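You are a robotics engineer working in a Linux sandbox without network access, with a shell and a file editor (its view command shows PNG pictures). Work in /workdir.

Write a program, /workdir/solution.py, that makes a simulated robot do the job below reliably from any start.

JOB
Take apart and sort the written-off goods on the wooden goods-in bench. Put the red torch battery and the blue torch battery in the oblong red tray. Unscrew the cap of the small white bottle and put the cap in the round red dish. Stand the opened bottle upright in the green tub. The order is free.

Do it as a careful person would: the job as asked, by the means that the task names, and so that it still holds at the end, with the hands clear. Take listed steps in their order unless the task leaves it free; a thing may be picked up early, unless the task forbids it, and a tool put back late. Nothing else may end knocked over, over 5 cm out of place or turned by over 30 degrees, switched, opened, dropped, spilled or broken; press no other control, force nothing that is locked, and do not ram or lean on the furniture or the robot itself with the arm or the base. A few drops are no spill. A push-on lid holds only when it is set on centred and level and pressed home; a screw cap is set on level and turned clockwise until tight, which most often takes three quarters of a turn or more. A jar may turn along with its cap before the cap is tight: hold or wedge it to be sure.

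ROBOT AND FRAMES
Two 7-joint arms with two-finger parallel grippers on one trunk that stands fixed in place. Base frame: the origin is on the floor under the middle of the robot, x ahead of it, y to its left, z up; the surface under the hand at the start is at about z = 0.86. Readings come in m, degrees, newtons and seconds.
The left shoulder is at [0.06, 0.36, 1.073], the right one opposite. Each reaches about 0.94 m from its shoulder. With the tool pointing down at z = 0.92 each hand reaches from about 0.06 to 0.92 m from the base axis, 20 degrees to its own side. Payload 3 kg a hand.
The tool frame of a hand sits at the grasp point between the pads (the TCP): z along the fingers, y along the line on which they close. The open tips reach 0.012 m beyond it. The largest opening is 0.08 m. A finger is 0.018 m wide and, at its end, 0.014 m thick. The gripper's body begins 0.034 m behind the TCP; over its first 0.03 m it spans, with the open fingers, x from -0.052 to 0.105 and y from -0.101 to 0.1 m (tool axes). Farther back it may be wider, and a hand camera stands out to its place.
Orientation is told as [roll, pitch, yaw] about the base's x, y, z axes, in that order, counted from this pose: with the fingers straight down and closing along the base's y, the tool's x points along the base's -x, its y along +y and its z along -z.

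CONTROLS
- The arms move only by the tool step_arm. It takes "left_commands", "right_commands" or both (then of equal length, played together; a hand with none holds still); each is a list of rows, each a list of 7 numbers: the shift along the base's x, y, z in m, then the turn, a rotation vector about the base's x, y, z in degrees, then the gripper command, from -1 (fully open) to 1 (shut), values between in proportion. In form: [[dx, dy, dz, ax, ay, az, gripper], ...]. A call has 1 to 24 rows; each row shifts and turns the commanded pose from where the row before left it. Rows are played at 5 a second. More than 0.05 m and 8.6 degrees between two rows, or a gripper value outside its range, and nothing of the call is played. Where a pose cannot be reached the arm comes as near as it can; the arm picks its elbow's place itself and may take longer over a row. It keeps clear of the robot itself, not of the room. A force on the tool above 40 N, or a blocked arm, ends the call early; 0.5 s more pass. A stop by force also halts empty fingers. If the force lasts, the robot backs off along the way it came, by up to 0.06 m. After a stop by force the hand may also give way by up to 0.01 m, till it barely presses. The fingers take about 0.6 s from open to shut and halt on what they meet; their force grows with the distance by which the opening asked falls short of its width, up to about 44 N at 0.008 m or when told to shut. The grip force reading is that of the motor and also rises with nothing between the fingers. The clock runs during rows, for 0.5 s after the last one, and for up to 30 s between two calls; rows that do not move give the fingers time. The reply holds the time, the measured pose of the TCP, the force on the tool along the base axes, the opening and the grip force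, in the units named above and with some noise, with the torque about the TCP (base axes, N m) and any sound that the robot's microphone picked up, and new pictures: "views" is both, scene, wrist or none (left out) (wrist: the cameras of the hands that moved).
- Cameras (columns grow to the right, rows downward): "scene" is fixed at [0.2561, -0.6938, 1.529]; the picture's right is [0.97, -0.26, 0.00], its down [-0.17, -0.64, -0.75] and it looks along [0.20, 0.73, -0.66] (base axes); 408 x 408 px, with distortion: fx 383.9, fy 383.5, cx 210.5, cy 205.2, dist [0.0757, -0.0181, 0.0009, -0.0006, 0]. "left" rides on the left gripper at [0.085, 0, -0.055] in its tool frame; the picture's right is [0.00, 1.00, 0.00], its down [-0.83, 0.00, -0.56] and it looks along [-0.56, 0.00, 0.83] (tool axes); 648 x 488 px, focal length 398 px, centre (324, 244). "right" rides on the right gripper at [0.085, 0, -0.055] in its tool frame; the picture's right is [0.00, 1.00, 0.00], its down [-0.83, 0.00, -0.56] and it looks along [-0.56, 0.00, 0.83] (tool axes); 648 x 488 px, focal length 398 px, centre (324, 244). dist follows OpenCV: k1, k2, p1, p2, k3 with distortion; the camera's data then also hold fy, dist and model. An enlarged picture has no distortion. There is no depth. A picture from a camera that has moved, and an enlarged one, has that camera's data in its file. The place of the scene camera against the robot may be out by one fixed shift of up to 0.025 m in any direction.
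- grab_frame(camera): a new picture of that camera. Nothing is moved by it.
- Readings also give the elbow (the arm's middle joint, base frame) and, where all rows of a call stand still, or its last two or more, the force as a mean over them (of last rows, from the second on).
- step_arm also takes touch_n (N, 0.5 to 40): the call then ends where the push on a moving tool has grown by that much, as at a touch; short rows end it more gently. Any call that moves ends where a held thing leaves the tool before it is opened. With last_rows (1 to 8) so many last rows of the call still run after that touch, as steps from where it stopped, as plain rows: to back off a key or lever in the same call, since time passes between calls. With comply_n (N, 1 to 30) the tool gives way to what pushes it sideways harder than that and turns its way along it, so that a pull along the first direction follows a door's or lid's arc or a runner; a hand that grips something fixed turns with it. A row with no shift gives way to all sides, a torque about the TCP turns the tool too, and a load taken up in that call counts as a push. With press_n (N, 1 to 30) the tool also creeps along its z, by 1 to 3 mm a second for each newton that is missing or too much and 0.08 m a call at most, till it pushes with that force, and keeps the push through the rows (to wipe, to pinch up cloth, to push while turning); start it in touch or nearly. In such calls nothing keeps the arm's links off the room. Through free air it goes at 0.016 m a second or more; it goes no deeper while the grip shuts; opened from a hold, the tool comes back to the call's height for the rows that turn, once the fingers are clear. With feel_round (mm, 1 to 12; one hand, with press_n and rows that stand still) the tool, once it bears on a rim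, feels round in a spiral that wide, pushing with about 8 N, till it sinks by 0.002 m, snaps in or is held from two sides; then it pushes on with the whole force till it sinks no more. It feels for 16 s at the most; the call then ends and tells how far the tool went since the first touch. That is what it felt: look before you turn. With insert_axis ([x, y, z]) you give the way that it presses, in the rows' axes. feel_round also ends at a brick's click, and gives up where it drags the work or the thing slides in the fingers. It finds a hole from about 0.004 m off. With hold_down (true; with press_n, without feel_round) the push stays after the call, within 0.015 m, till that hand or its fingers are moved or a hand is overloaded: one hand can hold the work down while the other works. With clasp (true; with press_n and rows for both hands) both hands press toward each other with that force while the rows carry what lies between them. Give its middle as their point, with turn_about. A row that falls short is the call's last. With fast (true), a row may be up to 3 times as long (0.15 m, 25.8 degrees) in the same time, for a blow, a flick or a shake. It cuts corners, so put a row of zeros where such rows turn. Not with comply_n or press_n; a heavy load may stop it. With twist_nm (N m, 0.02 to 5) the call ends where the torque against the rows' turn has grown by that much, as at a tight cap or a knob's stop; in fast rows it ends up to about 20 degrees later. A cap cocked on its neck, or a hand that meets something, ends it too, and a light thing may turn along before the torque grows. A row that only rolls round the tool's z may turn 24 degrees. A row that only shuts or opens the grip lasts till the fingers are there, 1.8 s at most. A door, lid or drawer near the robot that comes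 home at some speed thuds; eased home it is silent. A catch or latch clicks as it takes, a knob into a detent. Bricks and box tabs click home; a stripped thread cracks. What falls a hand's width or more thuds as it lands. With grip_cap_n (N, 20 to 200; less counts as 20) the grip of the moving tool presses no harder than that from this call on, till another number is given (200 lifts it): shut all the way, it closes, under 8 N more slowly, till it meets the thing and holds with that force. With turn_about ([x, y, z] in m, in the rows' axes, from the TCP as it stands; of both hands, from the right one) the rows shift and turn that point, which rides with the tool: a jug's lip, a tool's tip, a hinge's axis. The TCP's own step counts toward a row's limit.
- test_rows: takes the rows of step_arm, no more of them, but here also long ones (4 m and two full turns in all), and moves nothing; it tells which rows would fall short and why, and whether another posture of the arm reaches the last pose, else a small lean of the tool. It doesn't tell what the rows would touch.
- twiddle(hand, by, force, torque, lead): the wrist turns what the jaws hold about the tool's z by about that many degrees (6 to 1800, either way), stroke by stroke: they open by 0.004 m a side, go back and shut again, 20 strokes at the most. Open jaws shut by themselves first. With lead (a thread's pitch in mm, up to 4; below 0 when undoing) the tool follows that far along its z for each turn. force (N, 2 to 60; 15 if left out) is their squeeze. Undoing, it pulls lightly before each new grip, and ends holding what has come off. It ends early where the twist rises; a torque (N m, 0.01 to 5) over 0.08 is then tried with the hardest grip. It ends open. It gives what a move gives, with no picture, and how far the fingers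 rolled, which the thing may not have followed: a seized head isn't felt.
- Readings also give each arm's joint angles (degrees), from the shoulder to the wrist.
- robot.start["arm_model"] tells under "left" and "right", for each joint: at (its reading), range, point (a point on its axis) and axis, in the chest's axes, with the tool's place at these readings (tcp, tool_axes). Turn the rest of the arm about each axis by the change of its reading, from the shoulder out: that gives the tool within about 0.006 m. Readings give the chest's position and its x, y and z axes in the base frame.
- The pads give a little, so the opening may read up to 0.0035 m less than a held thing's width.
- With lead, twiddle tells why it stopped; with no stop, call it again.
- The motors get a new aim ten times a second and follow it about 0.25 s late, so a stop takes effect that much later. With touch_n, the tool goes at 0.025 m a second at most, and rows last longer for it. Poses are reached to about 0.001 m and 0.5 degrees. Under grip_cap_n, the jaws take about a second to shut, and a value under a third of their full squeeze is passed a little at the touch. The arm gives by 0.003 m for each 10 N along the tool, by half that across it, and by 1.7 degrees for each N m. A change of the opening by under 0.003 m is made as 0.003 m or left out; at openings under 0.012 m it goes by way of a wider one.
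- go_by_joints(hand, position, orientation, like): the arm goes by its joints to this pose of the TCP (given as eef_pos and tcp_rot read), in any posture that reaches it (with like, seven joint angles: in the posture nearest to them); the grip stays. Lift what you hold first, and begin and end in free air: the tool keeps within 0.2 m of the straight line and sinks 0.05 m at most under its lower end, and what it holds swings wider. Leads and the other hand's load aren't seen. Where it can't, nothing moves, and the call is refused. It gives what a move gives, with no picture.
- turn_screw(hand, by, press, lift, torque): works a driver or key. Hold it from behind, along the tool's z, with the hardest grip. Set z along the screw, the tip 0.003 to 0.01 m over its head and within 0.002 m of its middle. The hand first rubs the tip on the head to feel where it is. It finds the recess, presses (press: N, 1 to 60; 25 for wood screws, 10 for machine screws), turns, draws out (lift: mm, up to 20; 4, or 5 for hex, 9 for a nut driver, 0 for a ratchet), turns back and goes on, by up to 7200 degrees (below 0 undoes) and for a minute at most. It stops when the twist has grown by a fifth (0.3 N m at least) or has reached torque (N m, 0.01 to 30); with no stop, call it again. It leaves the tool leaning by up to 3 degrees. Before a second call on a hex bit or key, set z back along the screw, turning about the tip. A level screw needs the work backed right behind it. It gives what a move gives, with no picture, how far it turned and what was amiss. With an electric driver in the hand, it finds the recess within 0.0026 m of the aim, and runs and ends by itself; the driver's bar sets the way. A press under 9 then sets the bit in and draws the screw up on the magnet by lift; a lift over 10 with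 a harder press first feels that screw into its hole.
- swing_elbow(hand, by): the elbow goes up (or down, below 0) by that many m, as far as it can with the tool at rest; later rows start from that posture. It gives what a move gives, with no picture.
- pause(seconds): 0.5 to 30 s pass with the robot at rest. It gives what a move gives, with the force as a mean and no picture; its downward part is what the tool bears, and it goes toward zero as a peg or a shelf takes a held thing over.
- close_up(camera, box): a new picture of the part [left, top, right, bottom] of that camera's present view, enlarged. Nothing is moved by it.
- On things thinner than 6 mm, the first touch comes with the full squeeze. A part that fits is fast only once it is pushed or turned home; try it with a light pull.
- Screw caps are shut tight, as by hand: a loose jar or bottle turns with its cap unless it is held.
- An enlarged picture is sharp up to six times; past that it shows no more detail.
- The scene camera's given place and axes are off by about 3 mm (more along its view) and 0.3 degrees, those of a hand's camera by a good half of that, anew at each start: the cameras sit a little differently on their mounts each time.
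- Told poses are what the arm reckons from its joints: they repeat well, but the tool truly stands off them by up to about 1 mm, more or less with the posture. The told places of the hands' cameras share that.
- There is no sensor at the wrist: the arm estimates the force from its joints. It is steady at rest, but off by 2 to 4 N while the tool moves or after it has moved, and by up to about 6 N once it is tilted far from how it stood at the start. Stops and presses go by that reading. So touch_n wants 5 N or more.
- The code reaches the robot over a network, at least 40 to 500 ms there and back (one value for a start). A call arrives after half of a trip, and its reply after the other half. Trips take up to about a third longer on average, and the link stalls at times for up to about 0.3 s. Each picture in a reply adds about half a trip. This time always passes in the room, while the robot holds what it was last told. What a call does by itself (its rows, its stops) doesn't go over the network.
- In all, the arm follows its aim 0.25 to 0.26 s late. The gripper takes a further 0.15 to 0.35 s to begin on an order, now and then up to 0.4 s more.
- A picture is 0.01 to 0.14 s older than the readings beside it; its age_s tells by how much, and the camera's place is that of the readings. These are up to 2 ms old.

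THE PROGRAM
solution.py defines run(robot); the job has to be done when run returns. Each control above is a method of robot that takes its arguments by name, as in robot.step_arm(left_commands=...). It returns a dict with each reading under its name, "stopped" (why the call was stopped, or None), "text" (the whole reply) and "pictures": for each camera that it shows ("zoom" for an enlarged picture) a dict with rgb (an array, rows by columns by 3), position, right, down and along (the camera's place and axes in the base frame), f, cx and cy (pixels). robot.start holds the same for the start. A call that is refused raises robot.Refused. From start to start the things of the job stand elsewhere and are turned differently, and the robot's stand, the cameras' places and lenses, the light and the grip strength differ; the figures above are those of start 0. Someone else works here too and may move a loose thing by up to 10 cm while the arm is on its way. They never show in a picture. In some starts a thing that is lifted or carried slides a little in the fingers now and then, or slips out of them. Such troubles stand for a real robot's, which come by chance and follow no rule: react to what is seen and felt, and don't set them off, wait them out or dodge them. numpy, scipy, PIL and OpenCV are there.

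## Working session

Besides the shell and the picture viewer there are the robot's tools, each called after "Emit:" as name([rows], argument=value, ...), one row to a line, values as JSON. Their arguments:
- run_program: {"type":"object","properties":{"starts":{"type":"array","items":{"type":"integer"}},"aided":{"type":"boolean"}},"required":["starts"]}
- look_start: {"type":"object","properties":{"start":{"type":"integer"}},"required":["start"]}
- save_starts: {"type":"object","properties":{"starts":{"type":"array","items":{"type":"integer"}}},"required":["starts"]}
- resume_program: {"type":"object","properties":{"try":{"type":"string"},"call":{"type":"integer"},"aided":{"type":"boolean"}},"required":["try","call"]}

Start 0 reads:
time: 0.0
left_eef_pos: [0.511, 0.1577, 1.1462]
left_tcp_rot: [0.1, 0.1, 0.1]
left_contact_force: [0.0, 0.0, 0.0]
left_moment: [0.0, 0.0, 0.0]
left_gripper_width: 0.0801
left_grasp_force: 0.1
left_joint angles: [17.6, -11.8, 6.1, 120.5, 1.3, 71.3, 23.2]
left_elbow: [0.072, 0.347, 1.3989]
right_eef_pos: [0.5215, -0.254, 1.1204]
right_tcp_rot: [0.0, 0.0, -0.1]
right_contact_force: [0.0, 0.0, 0.0]
right_moment: [0.0, 0.0, 0.0]
right_gripper_width: 0.0801
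right_grasp_force: 0.0
right_joint angles: [6.0, -14.8, 6.3, 127.4, 1.8, 67.3, 11.6]
right_elbow: [0.0581, -0.3511, 1.3991]
chest position: [-0.0001, 0.0002, 1.073]
chest axes: [[1.0, 0.0, 0.0], [0.0, 1.0, 0.0], [0.0, 0.0, 1.0]]
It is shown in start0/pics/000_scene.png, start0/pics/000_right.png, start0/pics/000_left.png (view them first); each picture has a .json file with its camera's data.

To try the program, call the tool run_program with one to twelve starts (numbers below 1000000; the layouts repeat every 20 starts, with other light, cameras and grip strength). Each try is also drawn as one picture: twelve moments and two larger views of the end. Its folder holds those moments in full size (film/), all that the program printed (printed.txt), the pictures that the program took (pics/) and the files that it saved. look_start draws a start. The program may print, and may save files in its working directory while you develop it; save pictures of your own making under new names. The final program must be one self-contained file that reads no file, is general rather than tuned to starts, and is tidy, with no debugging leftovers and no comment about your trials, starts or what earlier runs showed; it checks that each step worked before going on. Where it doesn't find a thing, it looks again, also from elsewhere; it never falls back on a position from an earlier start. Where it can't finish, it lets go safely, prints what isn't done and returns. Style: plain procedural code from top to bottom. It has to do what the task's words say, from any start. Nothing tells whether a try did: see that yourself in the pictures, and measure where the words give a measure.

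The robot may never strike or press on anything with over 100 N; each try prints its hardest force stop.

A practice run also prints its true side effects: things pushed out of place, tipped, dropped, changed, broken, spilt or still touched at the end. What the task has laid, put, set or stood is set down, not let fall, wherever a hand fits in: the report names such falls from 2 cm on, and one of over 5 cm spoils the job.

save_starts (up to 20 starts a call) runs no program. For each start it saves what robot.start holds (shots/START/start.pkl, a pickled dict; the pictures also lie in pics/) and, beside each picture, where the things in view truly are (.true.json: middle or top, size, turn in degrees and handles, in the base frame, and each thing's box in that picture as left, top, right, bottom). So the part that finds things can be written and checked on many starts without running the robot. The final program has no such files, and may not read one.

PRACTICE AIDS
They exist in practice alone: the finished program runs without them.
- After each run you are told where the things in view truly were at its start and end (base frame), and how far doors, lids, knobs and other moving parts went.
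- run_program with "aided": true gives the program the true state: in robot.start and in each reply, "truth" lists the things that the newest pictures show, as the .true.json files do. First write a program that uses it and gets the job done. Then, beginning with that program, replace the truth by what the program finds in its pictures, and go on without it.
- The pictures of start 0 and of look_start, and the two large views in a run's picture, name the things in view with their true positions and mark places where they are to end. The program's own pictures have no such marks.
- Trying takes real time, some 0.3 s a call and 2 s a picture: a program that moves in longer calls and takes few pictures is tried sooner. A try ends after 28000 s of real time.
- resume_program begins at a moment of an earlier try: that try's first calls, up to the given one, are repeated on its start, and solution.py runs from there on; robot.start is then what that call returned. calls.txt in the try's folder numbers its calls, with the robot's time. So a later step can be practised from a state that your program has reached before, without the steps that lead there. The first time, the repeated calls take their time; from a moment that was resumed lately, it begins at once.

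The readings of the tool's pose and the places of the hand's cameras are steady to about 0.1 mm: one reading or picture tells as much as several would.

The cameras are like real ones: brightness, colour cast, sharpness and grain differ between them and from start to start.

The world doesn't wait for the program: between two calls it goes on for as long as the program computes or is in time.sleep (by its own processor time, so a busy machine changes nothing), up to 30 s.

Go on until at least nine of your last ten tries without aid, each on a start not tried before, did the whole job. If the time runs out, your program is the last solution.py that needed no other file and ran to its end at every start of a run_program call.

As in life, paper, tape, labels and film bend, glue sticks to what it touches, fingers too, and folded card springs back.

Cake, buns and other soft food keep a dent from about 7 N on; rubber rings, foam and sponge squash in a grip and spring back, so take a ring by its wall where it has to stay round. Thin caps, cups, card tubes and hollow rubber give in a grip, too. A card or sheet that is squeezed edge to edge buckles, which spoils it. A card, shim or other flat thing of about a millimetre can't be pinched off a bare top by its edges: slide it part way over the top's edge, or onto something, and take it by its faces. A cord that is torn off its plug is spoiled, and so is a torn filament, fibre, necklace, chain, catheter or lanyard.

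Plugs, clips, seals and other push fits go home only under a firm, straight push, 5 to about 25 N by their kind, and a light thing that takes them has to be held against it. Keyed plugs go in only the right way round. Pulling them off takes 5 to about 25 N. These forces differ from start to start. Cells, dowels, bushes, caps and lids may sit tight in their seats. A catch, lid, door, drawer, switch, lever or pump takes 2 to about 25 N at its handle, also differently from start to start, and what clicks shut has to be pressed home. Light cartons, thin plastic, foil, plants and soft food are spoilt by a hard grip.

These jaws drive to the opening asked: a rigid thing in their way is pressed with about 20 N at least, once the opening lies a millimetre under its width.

```bash
cd /workdir; ls -laR . | head -50; for f in start0/pics/*.json; do echo $f; cat $f; echo; done; nproc; python3 -c "import cv2, scipy, numpy; print(cv2.__version__, scipy.__version__, numpy.__version__)"; pip list 2>/dev/null
```

```text
.:
total 16
drwxr-xr-x  4 agent agent 4096 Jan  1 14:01 .
drwxr-xr-x 22 root  root  4096 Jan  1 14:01 ..
drwxr-xr-x  2 agent agent 4096 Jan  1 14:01 pics
drwxr-xr-x  3 agent agent 4096 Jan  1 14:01 start0

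./pics:
total 8
drwxr-xr-x 2 agent agent 4096 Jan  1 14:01 .
drwxr-xr-x 4 agent agent 4096 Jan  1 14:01 ..

./start0:
total 12
drwxr-xr-x 3 agent agent 4096 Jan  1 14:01 .
drwxr-xr-x 4 agent agent 4096 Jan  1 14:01 ..
drwxr-xr-x 2 agent agent 4096 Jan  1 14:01 pics

./start0/pics:
total 1128
drwxr-xr-x 2 agent agent   4096 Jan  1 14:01 .
drwxr-xr-x 3 agent agent   4096 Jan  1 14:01 ..
-rw-r--r-- 1 agent agent    196 Jan  1  1970 000_left.json
-rw-r--r-- 1 agent agent 417212 Jan  1  1970 000_left.png
-rw-r--r-- 1 agent agent    196 Jan  1  1970 000_right.json
-rw-r--r-- 1 agent agent 459308 Jan  1  1970 000_right.png
-rw-r--r-- 1 agent agent    276 Jan  1  1970 000_scene.json
-rw-r--r-- 1 agent agent 252323 Jan  1  1970 000_scene.png
start0/pics/000_left.json
{"position": [0.4259, 0.1572, 1.2001], "right": [-0.0009, 1.0, 0.0016], "down": [0.8273, -0.0002, 0.5617], "along": [0.5617, 0.0018, -0.8273], "f": 397.7, "cx": 324.0, "cy": 244.0, "age_s": 0.022}
start0/pics/000_right.json
{"position": [0.4363, -0.2544, 1.1748], "right": [0.0016, 1.0, 0.0014], "down": [0.8259, -0.0021, 0.5639], "along": [0.5639, 0.0003, -0.8259], "f": 397.7, "cx": 324.0, "cy": 244.0, "age_s": 0.027}
start0/pics/000_scene.json
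{"position": [0.2561, -0.6938, 1.529], "right": [0.9656, -0.2599, 0.0], "down": [-0.171, -0.6353, -0.7531], "along": [0.1958, 0.7272, -0.6579], "f": 383.9, "cx": 210.5, "cy": 205.2, "fy": 383.5, "dist": [0.0757, -0.0181, 0.0009, -0.0006, 0], "model": "radial", "age_s": 0.052}
2
4.12.0 1.16.1 2.3.5
```

View /workdir/start0/pics/000_scene.png

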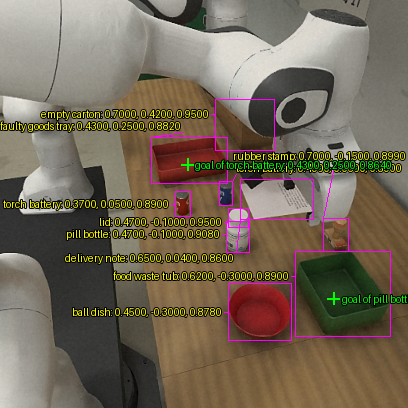

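View /workdir/start0/pics/000_right.png

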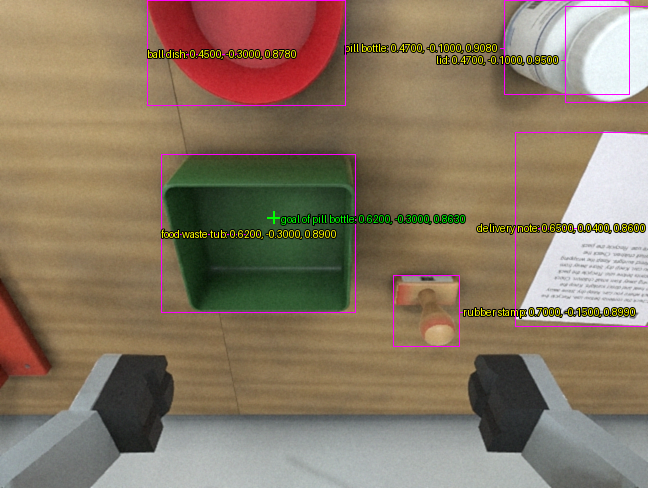

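View /workdir/start0/pics/000_left.png

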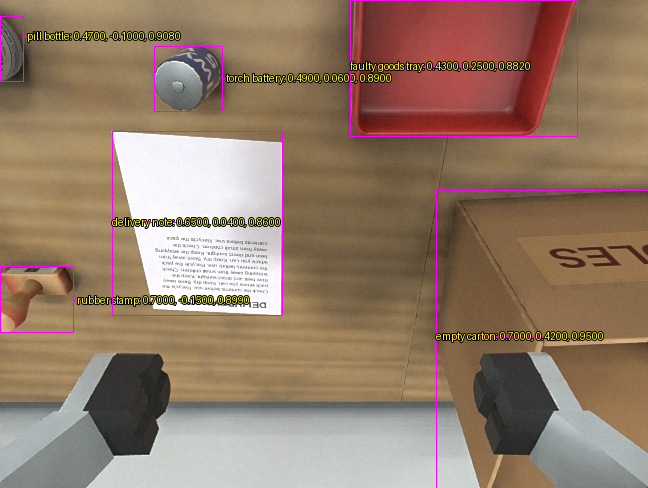

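Emit:
save_starts(starts=[0,1,2,3,4,5,6,7,8,9,10,11,12,13,14,15,16,17,18,19])

```text
shots/0: start.pkl, pics/000_scene.true.json, pics/000_right.true.json, pics/000_left.true.json
shots/1: start.pkl, pics/000_scene.true.json, pics/000_right.true.json, pics/000_left.true.json
shots/2: start.pkl, pics/000_scene.true.json, pics/000_right.true.json, pics/000_left.true.json
shots/3: start.pkl, pics/000_scene.true.json, pics/000_right.true.json, pics/000_left.true.json
shots/4: start.pkl, pics/000_scene.true.json, pics/000_right.true.json, pics/000_left.true.json
shots/5: start.pkl, pics/000_scene.true.json, pics/000_right.true.json, pics/000_left.true.json
shots/6: start.pkl, pics/000_scene.true.json, pics/000_right.true.json, pics/000_left.true.json
shots/7: start.pkl, pics/000_scene.true.json, pics/000_right.true.json, pics/000_left.true.json
shots/8: start.pkl, pics/000_scene.true.json, pics/000_right.true.json, pics/000_left.true.json
shots/9: start.pkl, pics/000_scene.true.json, pics/000_right.true.json, pics/000_left.true.json
shots/10: start.pkl, pics/000_scene.true.json, pics/000_right.true.json, pics/000_left.true.json
shots/11: start.pkl, pics/000_scene.true.json, pics/000_right.true.json, pics/000_left.true.json
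shots/12: start.pkl, pics/000_scene.true.json, pics/000_right.true.json, pics/000_left.true.json
shots/13: start.pkl, pics/000_scene.true.json, pics/000_right.true.json, pics/000_left.true.json
shots/14: start.pkl, pics/000_scene.true.json, pics/000_right.true.json, pics/000_left.true.json
shots/15: start.pkl, pics/000_scene.true.json, pics/000_right.true.json, pics/000_left.true.json
shots/16: start.pkl, pics/000_scene.true.json, pics/000_right.true.json, pics/000_left.true.json
shots/17: start.pkl, pics/000_scene.true.json, pics/000_right.true.json, pics/000_left.true.json
shots/18: start.pkl, pics/000_scene.true.json, pics/000_right.true.json, pics/000_left.true.json
shots/19: start.pkl, pics/000_scene.true.json, pics/000_right.true.json, pics/000_left.true.json
```

```bash
cd /workdir; ls -R shots/0; cat shots/0/pics/*.true.json; python3 -c "
import pickle
d=pickle.load(open('shots/0/start.pkl','rb'))
for k,v in d.items():
    if k=='pictures':
        for c,p in v.items(): print(c,{a:(b if a!='rgb' else b.shape) for a,b in p.items()})
    else: print(k,':',v)
"
```

```text
shots/0:
pics
start.pkl

shots/0/pics:
000_left.json
000_left.png
000_left.true.json
000_right.json
000_right.png
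000_right.true.json
000_scene.json
000_scene.png
000_scene.true.json
{"time_s": 0.0, "things": [{"name": "torch battery", "centre": [0.37, 0.05, 0.89], "size": [0.033, 0.033, 0.061], "yaw": 180.0, "tilt": 0, "foot_top_z": [0.86, 0.921]}, {"name": "faulty goods tray", "top": [0.43, 0.25, 0.864], "size": [0.18, 0.12], "yaw": -180.0}, {"name": "torch battery", "centre": [0.49, 0.06, 0.89], "size": [0.033, 0.033, 0.061], "yaw": 180.0, "tilt": 0, "foot_top_z": [0.86, 0.921], "box": [154, 46, 222, 111]}, {"name": "pill bottle", "centre": [0.47, -0.1, 0.908], "size": [0.052, 0.052, 0.096], "yaw": -180.0, "tilt": 0, "foot_top_z": [0.86, 0.956], "box": [0, 16, 23, 81]}, {"name": "ball dish", "top": [0.45, -0.3, 0.864], "size": [0.067, 0.067], "yaw": 180.0}, {"name": "food waste tub", "top": [0.62, -0.3, 0.863], "size": [0.11, 0.124], "yaw": -180.0}, {"name": "lid", "centre": [0.47, -0.1, 0.95], "size": [0.044, 0.044, 0.018], "yaw": 180.0, "tilt": 0, "foot_top_z": [0.941, 0.959]}, {"name": "ball dish", "centre": [0.45, -0.3, 0.878], "size": [0.12, 0.117, 0.036], "yaw": 180.0, "tilt": 0, "foot_top_z": [0.86, 0.896]}, {"name": "food waste tub", "centre": [0.62, -0.3, 0.89], "size": [0.125, 0.14, 0.06], "yaw": -180.0, "tilt": 0, "foot_top_z": [0.86, 0.92]}, {"name": "faulty goods tray", "centre": [0.43, 0.25, 0.882], "size": [0.2, 0.14, 0.045], "yaw": -180.0, "tilt": 0, "foot_top_z": [0.86, 0.905], "box": [350, 0, 577, 136]}, {"name": "rubber stamp", "centre": [0.7, -0.15, 0.899], "size": [0.062, 0.032, 0.078], "yaw": -90.0, "tilt": 0, "foot_top_z": [0.86, 0.938], "handles": [[0.7, -0.15, 0.921]], "box": [0, 266, 73, 332]}, {"name": "delivery note", "centre": [0.65, 0.04, 0.86], "size": [0.148, 0.21, 0.0], "yaw": -94.0, "tilt": 0, "foot_top_z": [0.86, 0.86], "box": [112, 131, 282, 315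]}, {"name": "empty carton", "centre": [0.7, 0.42, 0.95], "size": [0.26, 0.2, 0.18], "yaw": -87.0, "tilt": 0, "foot_top_z": [0.86, 1.04], "box": [436, 190, 648, 488]}]}{"time_s": 0.0, "things": [{"name": "torch battery", "centre": [0.37, 0.05, 0.89], "size": [0.033, 0.033, 0.061], "yaw": 180.0, "tilt": 0, "foot_top_z": [0.86, 0.921]}, {"name": "faulty goods tray", "top": [0.43, 0.25, 0.864], "size": [0.18, 0.12], "yaw": -180.0}, {"name": "torch battery", "centre": [0.49, 0.06, 0.89], "size": [0.033, 0.033, 0.061], "yaw": 180.0, "tilt": 0, "foot_top_z": [0.86, 0.921]}, {"name": "pill bottle", "centre": [0.47, -0.1, 0.908], "size": [0.052, 0.052, 0.096], "yaw": -180.0, "tilt": 0, "foot_top_z": [0.86, 0.956], "box": [504, 0, 629, 94]}, {"name": "ball dish", "top": [0.45, -0.3, 0.864], "size": [0.067, 0.067], "yaw": 180.0}, {"name": "food waste tub", "top": [0.62, -0.3, 0.863], "size": [0.11, 0.124], "yaw": -180.0}, {"name": "lid", "centre": [0.47, -0.1, 0.95], "size": [0.044, 0.044, 0.018], "yaw": 180.0, "tilt": 0, "foot_top_z": [0.941, 0.959], "box": [565, 6, 648, 102]}, {"name": "ball dish", "centre": [0.45, -0.3, 0.878], "size": [0.12, 0.117, 0.036], "yaw": 180.0, "tilt": 0, "foot_top_z": [0.86, 0.896], "box": [147, 0, 345, 105]}, {"name": "food waste tub", "centre": [0.62, -0.3, 0.89], "size": [0.125, 0.14, 0.06], "yaw": -180.0, "tilt": 0, "foot_top_z": [0.86, 0.92], "box": [161, 154, 355, 312]}, {"name": "faulty goods tray", "centre": [0.43, 0.25, 0.882], "size": [0.2, 0.14, 0.045], "yaw": -180.0, "tilt": 0, "foot_top_z": [0.86, 0.905]}, {"name": "rubber stamp", "centre": [0.7, -0.15, 0.899], "size": [0.062, 0.032, 0.078], "yaw": -90.0, "tilt": 0, "foot_top_z": [0.86, 0.938], "handles": [[0.7, -0.15, 0.921]], "box": [393, 275, 459, 346]}, {"name": "delivery note", "centre":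 [0.65, 0.04, 0.86], "size": [0.148, 0.21, 0.0], "yaw": -94.0, "tilt": 0, "foot_top_z": [0.86, 0.86], "box": [515, 132, 648, 326]}, {"name": "empty carton", "centre": [0.7, 0.42, 0.95], "size": [0.26, 0.2, 0.18], "yaw": -87.0, "tilt": 0, "foot_top_z": [0.86, 1.04]}]}{"time_s": 0.0, "things": [{"name": "torch battery", "centre": [0.37, 0.05, 0.89], "size": [0.033, 0.033, 0.061], "yaw": 180.0, "tilt": 0, "foot_top_z": [0.86, 0.921], "box": [175, 191, 190, 216]}, {"name": "faulty goods tray", "top": [0.43, 0.25, 0.864], "size": [0.18, 0.12], "yaw": -180.0}, {"name": "torch battery", "centre": [0.49, 0.06, 0.89], "size": [0.033, 0.033, 0.061], "yaw": 180.0, "tilt": 0, "foot_top_z": [0.86, 0.921], "box": [219, 181, 232, 205]}, {"name": "pill bottle", "centre": [0.47, -0.1, 0.908], "size": [0.052, 0.052, 0.096], "yaw": -180.0, "tilt": 0, "foot_top_z": [0.86, 0.956], "box": [226, 221, 249, 252]}, {"name": "ball dish", "top": [0.45, -0.3, 0.864], "size": [0.067, 0.067], "yaw": 180.0}, {"name": "food waste tub", "top": [0.62, -0.3, 0.863], "size": [0.11, 0.124], "yaw": -180.0}, {"name": "lid", "centre": [0.47, -0.1, 0.95], "size": [0.044, 0.044, 0.018], "yaw": 180.0, "tilt": 0, "foot_top_z": [0.941, 0.959], "box": [228, 208, 248, 227]}, {"name": "ball dish", "centre": [0.45, -0.3, 0.878], "size": [0.12, 0.117, 0.036], "yaw": 180.0, "tilt": 0, "foot_top_z": [0.86, 0.896], "box": [228, 283, 291, 340]}, {"name": "food waste tub", "centre": [0.62, -0.3, 0.89], "size": [0.125, 0.14, 0.06], "yaw": -180.0, "tilt": 0, "foot_top_z": [0.86, 0.92], "box": [295, 251, 390, 336]}, {"name": "faulty goods tray", "centre": [0.43, 0.25, 0.882], "size": [0.2, 0.14, 0.045], "yaw": -180.0, "tilt": 0, "foot_top_z": [0.86, 0.905], "box": [151, 137, 227, 183]}, {"name": "rubber stamp", "centre": [0.7, -0.15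, 0.899], "size": [0.062, 0.032, 0.078], "yaw": -90.0, "tilt": 0, "foot_top_z": [0.86, 0.938], "handles": [[0.7, -0.15, 0.921]], "box": [323, 218, 348, 251]}, {"name": "delivery note", "centre": [0.65, 0.04, 0.86], "size": [0.148, 0.21, 0.0], "yaw": -94.0, "tilt": 0, "foot_top_z": [0.86, 0.86], "box": [240, 179, 313, 219]}, {"name": "empty carton", "centre": [0.7, 0.42, 0.95], "size": [0.26, 0.2, 0.18], "yaw": -87.0, "tilt": 0, "foot_top_z": [0.86, 1.04], "box": [215, 99, 274, 150]}]}stopped : None
text : time: 0.0
left_eef_pos: [0.511, 0.1577, 1.1462]
left_tcp_rot: [0.1, 0.1, 0.1]
left_contact_force: [0.0, 0.0, 0.0]
left_moment: [0.0, 0.0, 0.0]
left_gripper_width: 0.0801
left_grasp_force: 0.1
left_joint angles: [17.6, -11.8, 6.1, 120.5, 1.3, 71.3, 23.2]
left_elbow: [0.072, 0.347, 1.3989]
right_eef_pos: [0.5215, -0.254, 1.1204]
right_tcp_rot: [0.0, 0.0, -0.1]
right_contact_force: [0.0, 0.0, 0.0]
right_moment: [0.0, 0.0, 0.0]
right_gripper_width: 0.0801
right_grasp_force: 0.0
right_joint angles: [6.0, -14.8, 6.3, 127.4, 1.8, 67.3, 11.6]
right_elbow: [0.0581, -0.3511, 1.3991]
chest position: [-0.0001, 0.0002, 1.073]
chest axes: [[1.0, 0.0, 0.0], [0.0, 1.0, 0.0], [0.0, 0.0, 1.0]]
time : 0.0
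left_eef_pos : [0.511, 0.1577, 1.1462]
left_tcp_rot : [0.1, 0.1, 0.1]
left_contact_force : [0.0, 0.0, 0.0]
left_moment : [0.0, 0.0, 0.0]
left_gripper_width : 0.0801
left_grasp_force : 0.1
left_joint angles : [17.6, -11.8, 6.1, 120.5, 1.3, 71.3, 23.2]
left_elbow : [0.072, 0.347, 1.3989]
right_eef_pos : [0.5215, -0.254, 1.1204]
right_tcp_rot : [0.0, 0.0, -0.1]
right_contact_force : [0.0, 0.0, 0.0]
right_moment : [0.0, 0.0, 0.0]
right_gripper_width : 0.0801
right_grasp_force : 0.0
right_joint angles : [6.0, -14.8, 6.3, 127.4, 1.8, 67.3, 11.6]
right_elbow : [0.0581, -0.3511, 1.3991]
chest position : [-0.0001, 0.0002, 1.073]
chest axes : [[1.0, 0.0, 0.0], [0.0, 1.0, 0.0], [0.0, 0.0, 1.0]]
scene {'position': array([ 0.2561, -0.6938,  1.529 ]), 'right': array([ 0.9656, -0.2599,  0.    ]), 'down': array([-0.171 , -0.6353, -0.7531]), 'along': array([ 0.1958,  0.7272, -0.6579]), 'f': 383.9, 'cx': 210.5, 'cy': 205.2, 'fy': 383.5, 'dist': array([ 0.0757, -0.0181,  0.0009, -0.0006,  0.    ]), 'model': 'radial', 'age_s': 0.052, 'rgb': (408, 408, 3)}
right {'position': array([ 0.4363, -0.2544,  1.1748]), 'right': array([0.0016, 1.    , 0.0014]), 'down': array([ 0.8259, -0.0021,  0.5639]), 'along': array([ 5.639e-01,  3.000e-04, -8.259e-01]), 'f': 397.7, 'cx': 324.0, 'cy': 244.0, 'age_s': 0.027, 'rgb': (488, 648, 3)}
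left {'position': array([0.4259, 0.1572, 1.2001]), 'right': array([-9.0e-04,  1.0e+00,  1.6e-03]), 'down': array([ 8.273e-01, -2.000e-04,  5.617e-01]), 'along': array([ 0.5617,  0.0018, -0.8273]), 'f': 397.7, 'cx': 324.0, 'cy': 244.0, 'age_s': 0.022, 'rgb': (488, 648, 3)}
arm_model : {'left': {'at': [17.56, -11.77, 6.09, 120.52, 1.31, 71.33, 23.17], 'range': [[-164.0, 164.0], [-99.0, 99.0], [-164.0, 164.0], [6.0, 174.0], [-164.0, 164.0], [-33.0, 179.0], [-209.0, 119.0]], 'point': [[0.06, 0.36, 0.0], [0.06, 0.36, 0.0], [-0.0014, 0.3794, 0.3094], [0.0725, 0.3469, 0.3261], [0.4305, 0.1921, 0.2803], [0.4305, 0.1921, 0.2803], [0.5112, 0.1577, 0.1731]], 'axis': [[0.0, 0.0, -1.0], [0.3017, 0.9534, 0.0], [0.1944, -0.0615, -0.979], [0.399, 0.9167, 0.0216], [-0.8707, 0.3714, 0.3225], [0.3923, 0.9198, -0.0001], [0.0023, -0.0009, 1.0]], 'slides': [False, False, False, False, False, False, False], 'tcp': [0.511, 0.1577, 0.0731], 'tool_axes': [[-1.0, -0.0012, 0.0023], [-0.0012, 1.0, 0.0009], [-0.0023, 0.0009, -1.0]]}, 'right': {'at': [6.03, -14.81, 6.34, 127.43, 1.79, 67.29, 11.55], 'range': [[-164.0, 164.0], [-99.0, 99.0], [-164.0, 164.0], [6.0, 174.0], [-164.0, 164.0], [-33.0, 179.0], [-209.0, 119.0]], 'point': [[0.06, -0.36, 0.0], [0.06, -0.36, 0.0], [-0.0203, -0.3685, 0.3055], [0.0575, -0.3511, 0.3265], [0.4354, -0.2717, 0.2544], [0.4354, -0.2717, 0.2544], [0.5216, -0.2541, 0.1474]], 'axis': [[0.0, 0.0, 1.0], [-0.1051, 0.9945, 0.0], [-0.2542, -0.0269, 0.9668], [-0.2107, 0.9771, -0.0282], [0.9041, 0.1838, -0.3859], [-0.199, 0.98, 0.0006], [0.0001, 0.0006, -1.0]], 'slides': [False, False, False, False, False, False, False], 'tcp': [0.5216, -0.2541, 0.0474], 'tool_axes': [[-1.0, 0.0013, -0.0001], [0.0013, 1.0, 0.0006], [0.0001, 0.0006, -1.0]]}}
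```

```bash
cd /workdir; cat > summ.py <<'E'
import pickle, json, sys
for s in range(20):
    d=pickle.load(open(f'shots/{s}/start.pkl','rb'))
    th={}
    for c in ['scene','left','right']:
        t=json.load(open(f'shots/{s}/pics/000_{c}.true.json'))['things']
    print('== start',s,'L',d['left_eef_pos'],d['left_tcp_rot'],'R',d['right_eef_pos'],d['right_tcp_rot'],'cam',d['pictures']['scene']['position'], d['chest position'])
    for x in t:
        if 'centre' in x: print('   %-16s'%x['name'],x['centre'],x['size'],x['yaw'],x['tilt'],x['foot_top_z'])
E
python3 summ.py
```

```text
== start 0 L [0.511, 0.1577, 1.1462] [0.1, 0.1, 0.1] R [0.5215, -0.254, 1.1204] [0.0, 0.0, -0.1] cam [ 0.2561 -0.6938  1.529 ] [-0.0001, 0.0002, 1.073]
   torch battery    [0.37, 0.05, 0.89] [0.033, 0.033, 0.061] 180.0 0 [0.86, 0.921]
   torch battery    [0.49, 0.06, 0.89] [0.033, 0.033, 0.061] 180.0 0 [0.86, 0.921]
   pill bottle      [0.47, -0.1, 0.908] [0.052, 0.052, 0.096] -180.0 0 [0.86, 0.956]
   lid              [0.47, -0.1, 0.95] [0.044, 0.044, 0.018] 180.0 0 [0.941, 0.959]
   ball dish        [0.45, -0.3, 0.878] [0.12, 0.117, 0.036] 180.0 0 [0.86, 0.896]
   food waste tub   [0.62, -0.3, 0.89] [0.125, 0.14, 0.06] -180.0 0 [0.86, 0.92]
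   faulty goods tray [0.43, 0.25, 0.882] [0.2, 0.14, 0.045] -180.0 0 [0.86, 0.905]
   rubber stamp     [0.7, -0.15, 0.899] [0.062, 0.032, 0.078] -90.0 0 [0.86, 0.938]
   delivery note    [0.65, 0.04, 0.86] [0.148, 0.21, 0.0] -94.0 0 [0.86, 0.86]
   empty carton     [0.7, 0.42, 0.95] [0.26, 0.2, 0.18] -87.0 0 [0.86, 1.04]
== start 1 L [0.6359, 0.1002, 1.1073] [0.0, 0.0, -0.1] R [0.5175, -0.3134, 1.1079] [0.1, 0.0, 0.1] cam [ 0.2097 -0.6118  1.6567] [0.0, 0.0001, 1.0732]
   torch battery    [0.37, 0.0, 0.89] [0.033, 0.033, 0.061] 180.0 0 [0.86, 0.921]
   torch battery    [0.49, 0.01, 0.89] [0.033, 0.033, 0.061] 180.0 0 [0.86, 0.921]
   pill bottle      [0.47, -0.15, 0.908] [0.052, 0.052, 0.096] 180.0 0 [0.86, 0.956]
   lid              [0.47, -0.15, 0.95] [0.044, 0.044, 0.018] 180.0 0 [0.941, 0.959]
   ball dish        [0.45, -0.35, 0.878] [0.12, 0.117, 0.036] 180.0 0 [0.86, 0.896]
   food waste tub   [0.62, -0.35, 0.89] [0.125, 0.14, 0.06] 180.0 0 [0.86, 0.92]
   delivery note    [0.65, -0.01, 0.86] [0.148, 0.21, 0.0] -94.0 0 [0.86, 0.86]
   rubber stamp     [0.7, -0.2, 0.899] [0.062, 0.032, 0.078] -90.0 0 [0.86, 0.938]
   faulty goods tray [0.43, 0.2, 0.882] [0.2, 0.14, 0.045] 180.0 0 [0.86, 0.905]
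   empty carton     [0.7, 0.37, 0.95] [0.26, 0.2, 0.18] -87.0 0 [0.86, 1.04]
== start 2 L [0.5799, 0.0992, 1.1053] [0.0, 0.0, 0.0] R [0.5906, -0.3695, 1.1037] [-0.1, 0.1, -0.1] cam [0.4059 0.8325 1.8565] [0.0001, 0.0001, 1.0729]
   torch battery    [0.37, 0.05, 0.89] [0.033, 0.033, 0.061] 180.0 0 [0.86, 0.921]
   torch battery    [0.49, 0.06, 0.89] [0.033, 0.033, 0.061] 180.0 0 [0.86, 0.921]
   pill bottle      [0.47, -0.1, 0.908] [0.052, 0.052, 0.096] 180.0 0 [0.86, 0.956]
   food waste tub   [0.62, -0.3, 0.89] [0.125, 0.14, 0.06] 180.0 0 [0.86, 0.92]
   delivery note    [0.65, 0.04, 0.86] [0.148, 0.21, 0.0] -94.0 0 [0.86, 0.86]
   lid              [0.47, -0.1, 0.95] [0.044, 0.044, 0.018] 180.0 0 [0.941, 0.959]
   ball dish        [0.45, -0.3, 0.878] [0.12, 0.117, 0.036] 180.0 0 [0.86, 0.896]Traceback (most recent call last):
  File "/workdir/summ.py", line 9, in <module>
    if 'centre' in x: print('   %-16s'%x['name'],x['centre'],x['size'],x['yaw'],x['tilt'],x['foot_top_z'])
                                                             ~^^^^^^^^
KeyError: 'size'
```

```bash
cd /workdir; mkdir -p v; python3 -c "
import pickle, numpy as np
from PIL import Image
ims=[pickle.load(open(f'shots/{s}/start.pkl','rb'))['pictures'] for s in range(20)]
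W=Image.new('RGB',(408*5,408*4))
for i,p in enumerate(ims): W.paste(Image.fromarray(p['scene']['rgb']),((i%5)*408,(i//5)*408))
W.save('v/scenes.png')
for k in range(2):
  W=Image.new('RGB',(486*4,366*5))
  for i,p in enumerate(ims[k*10:k*10+10]):
    for j,c in enumerate(['right','left']): W.paste(Image.fromarray(p[c]['rgb']).resize((486,366)),(((i%2)*2+j)*486,(i//2)*366))
  W.save(f'v/wrists{k}.png')
"
```

```text
(no output)
```

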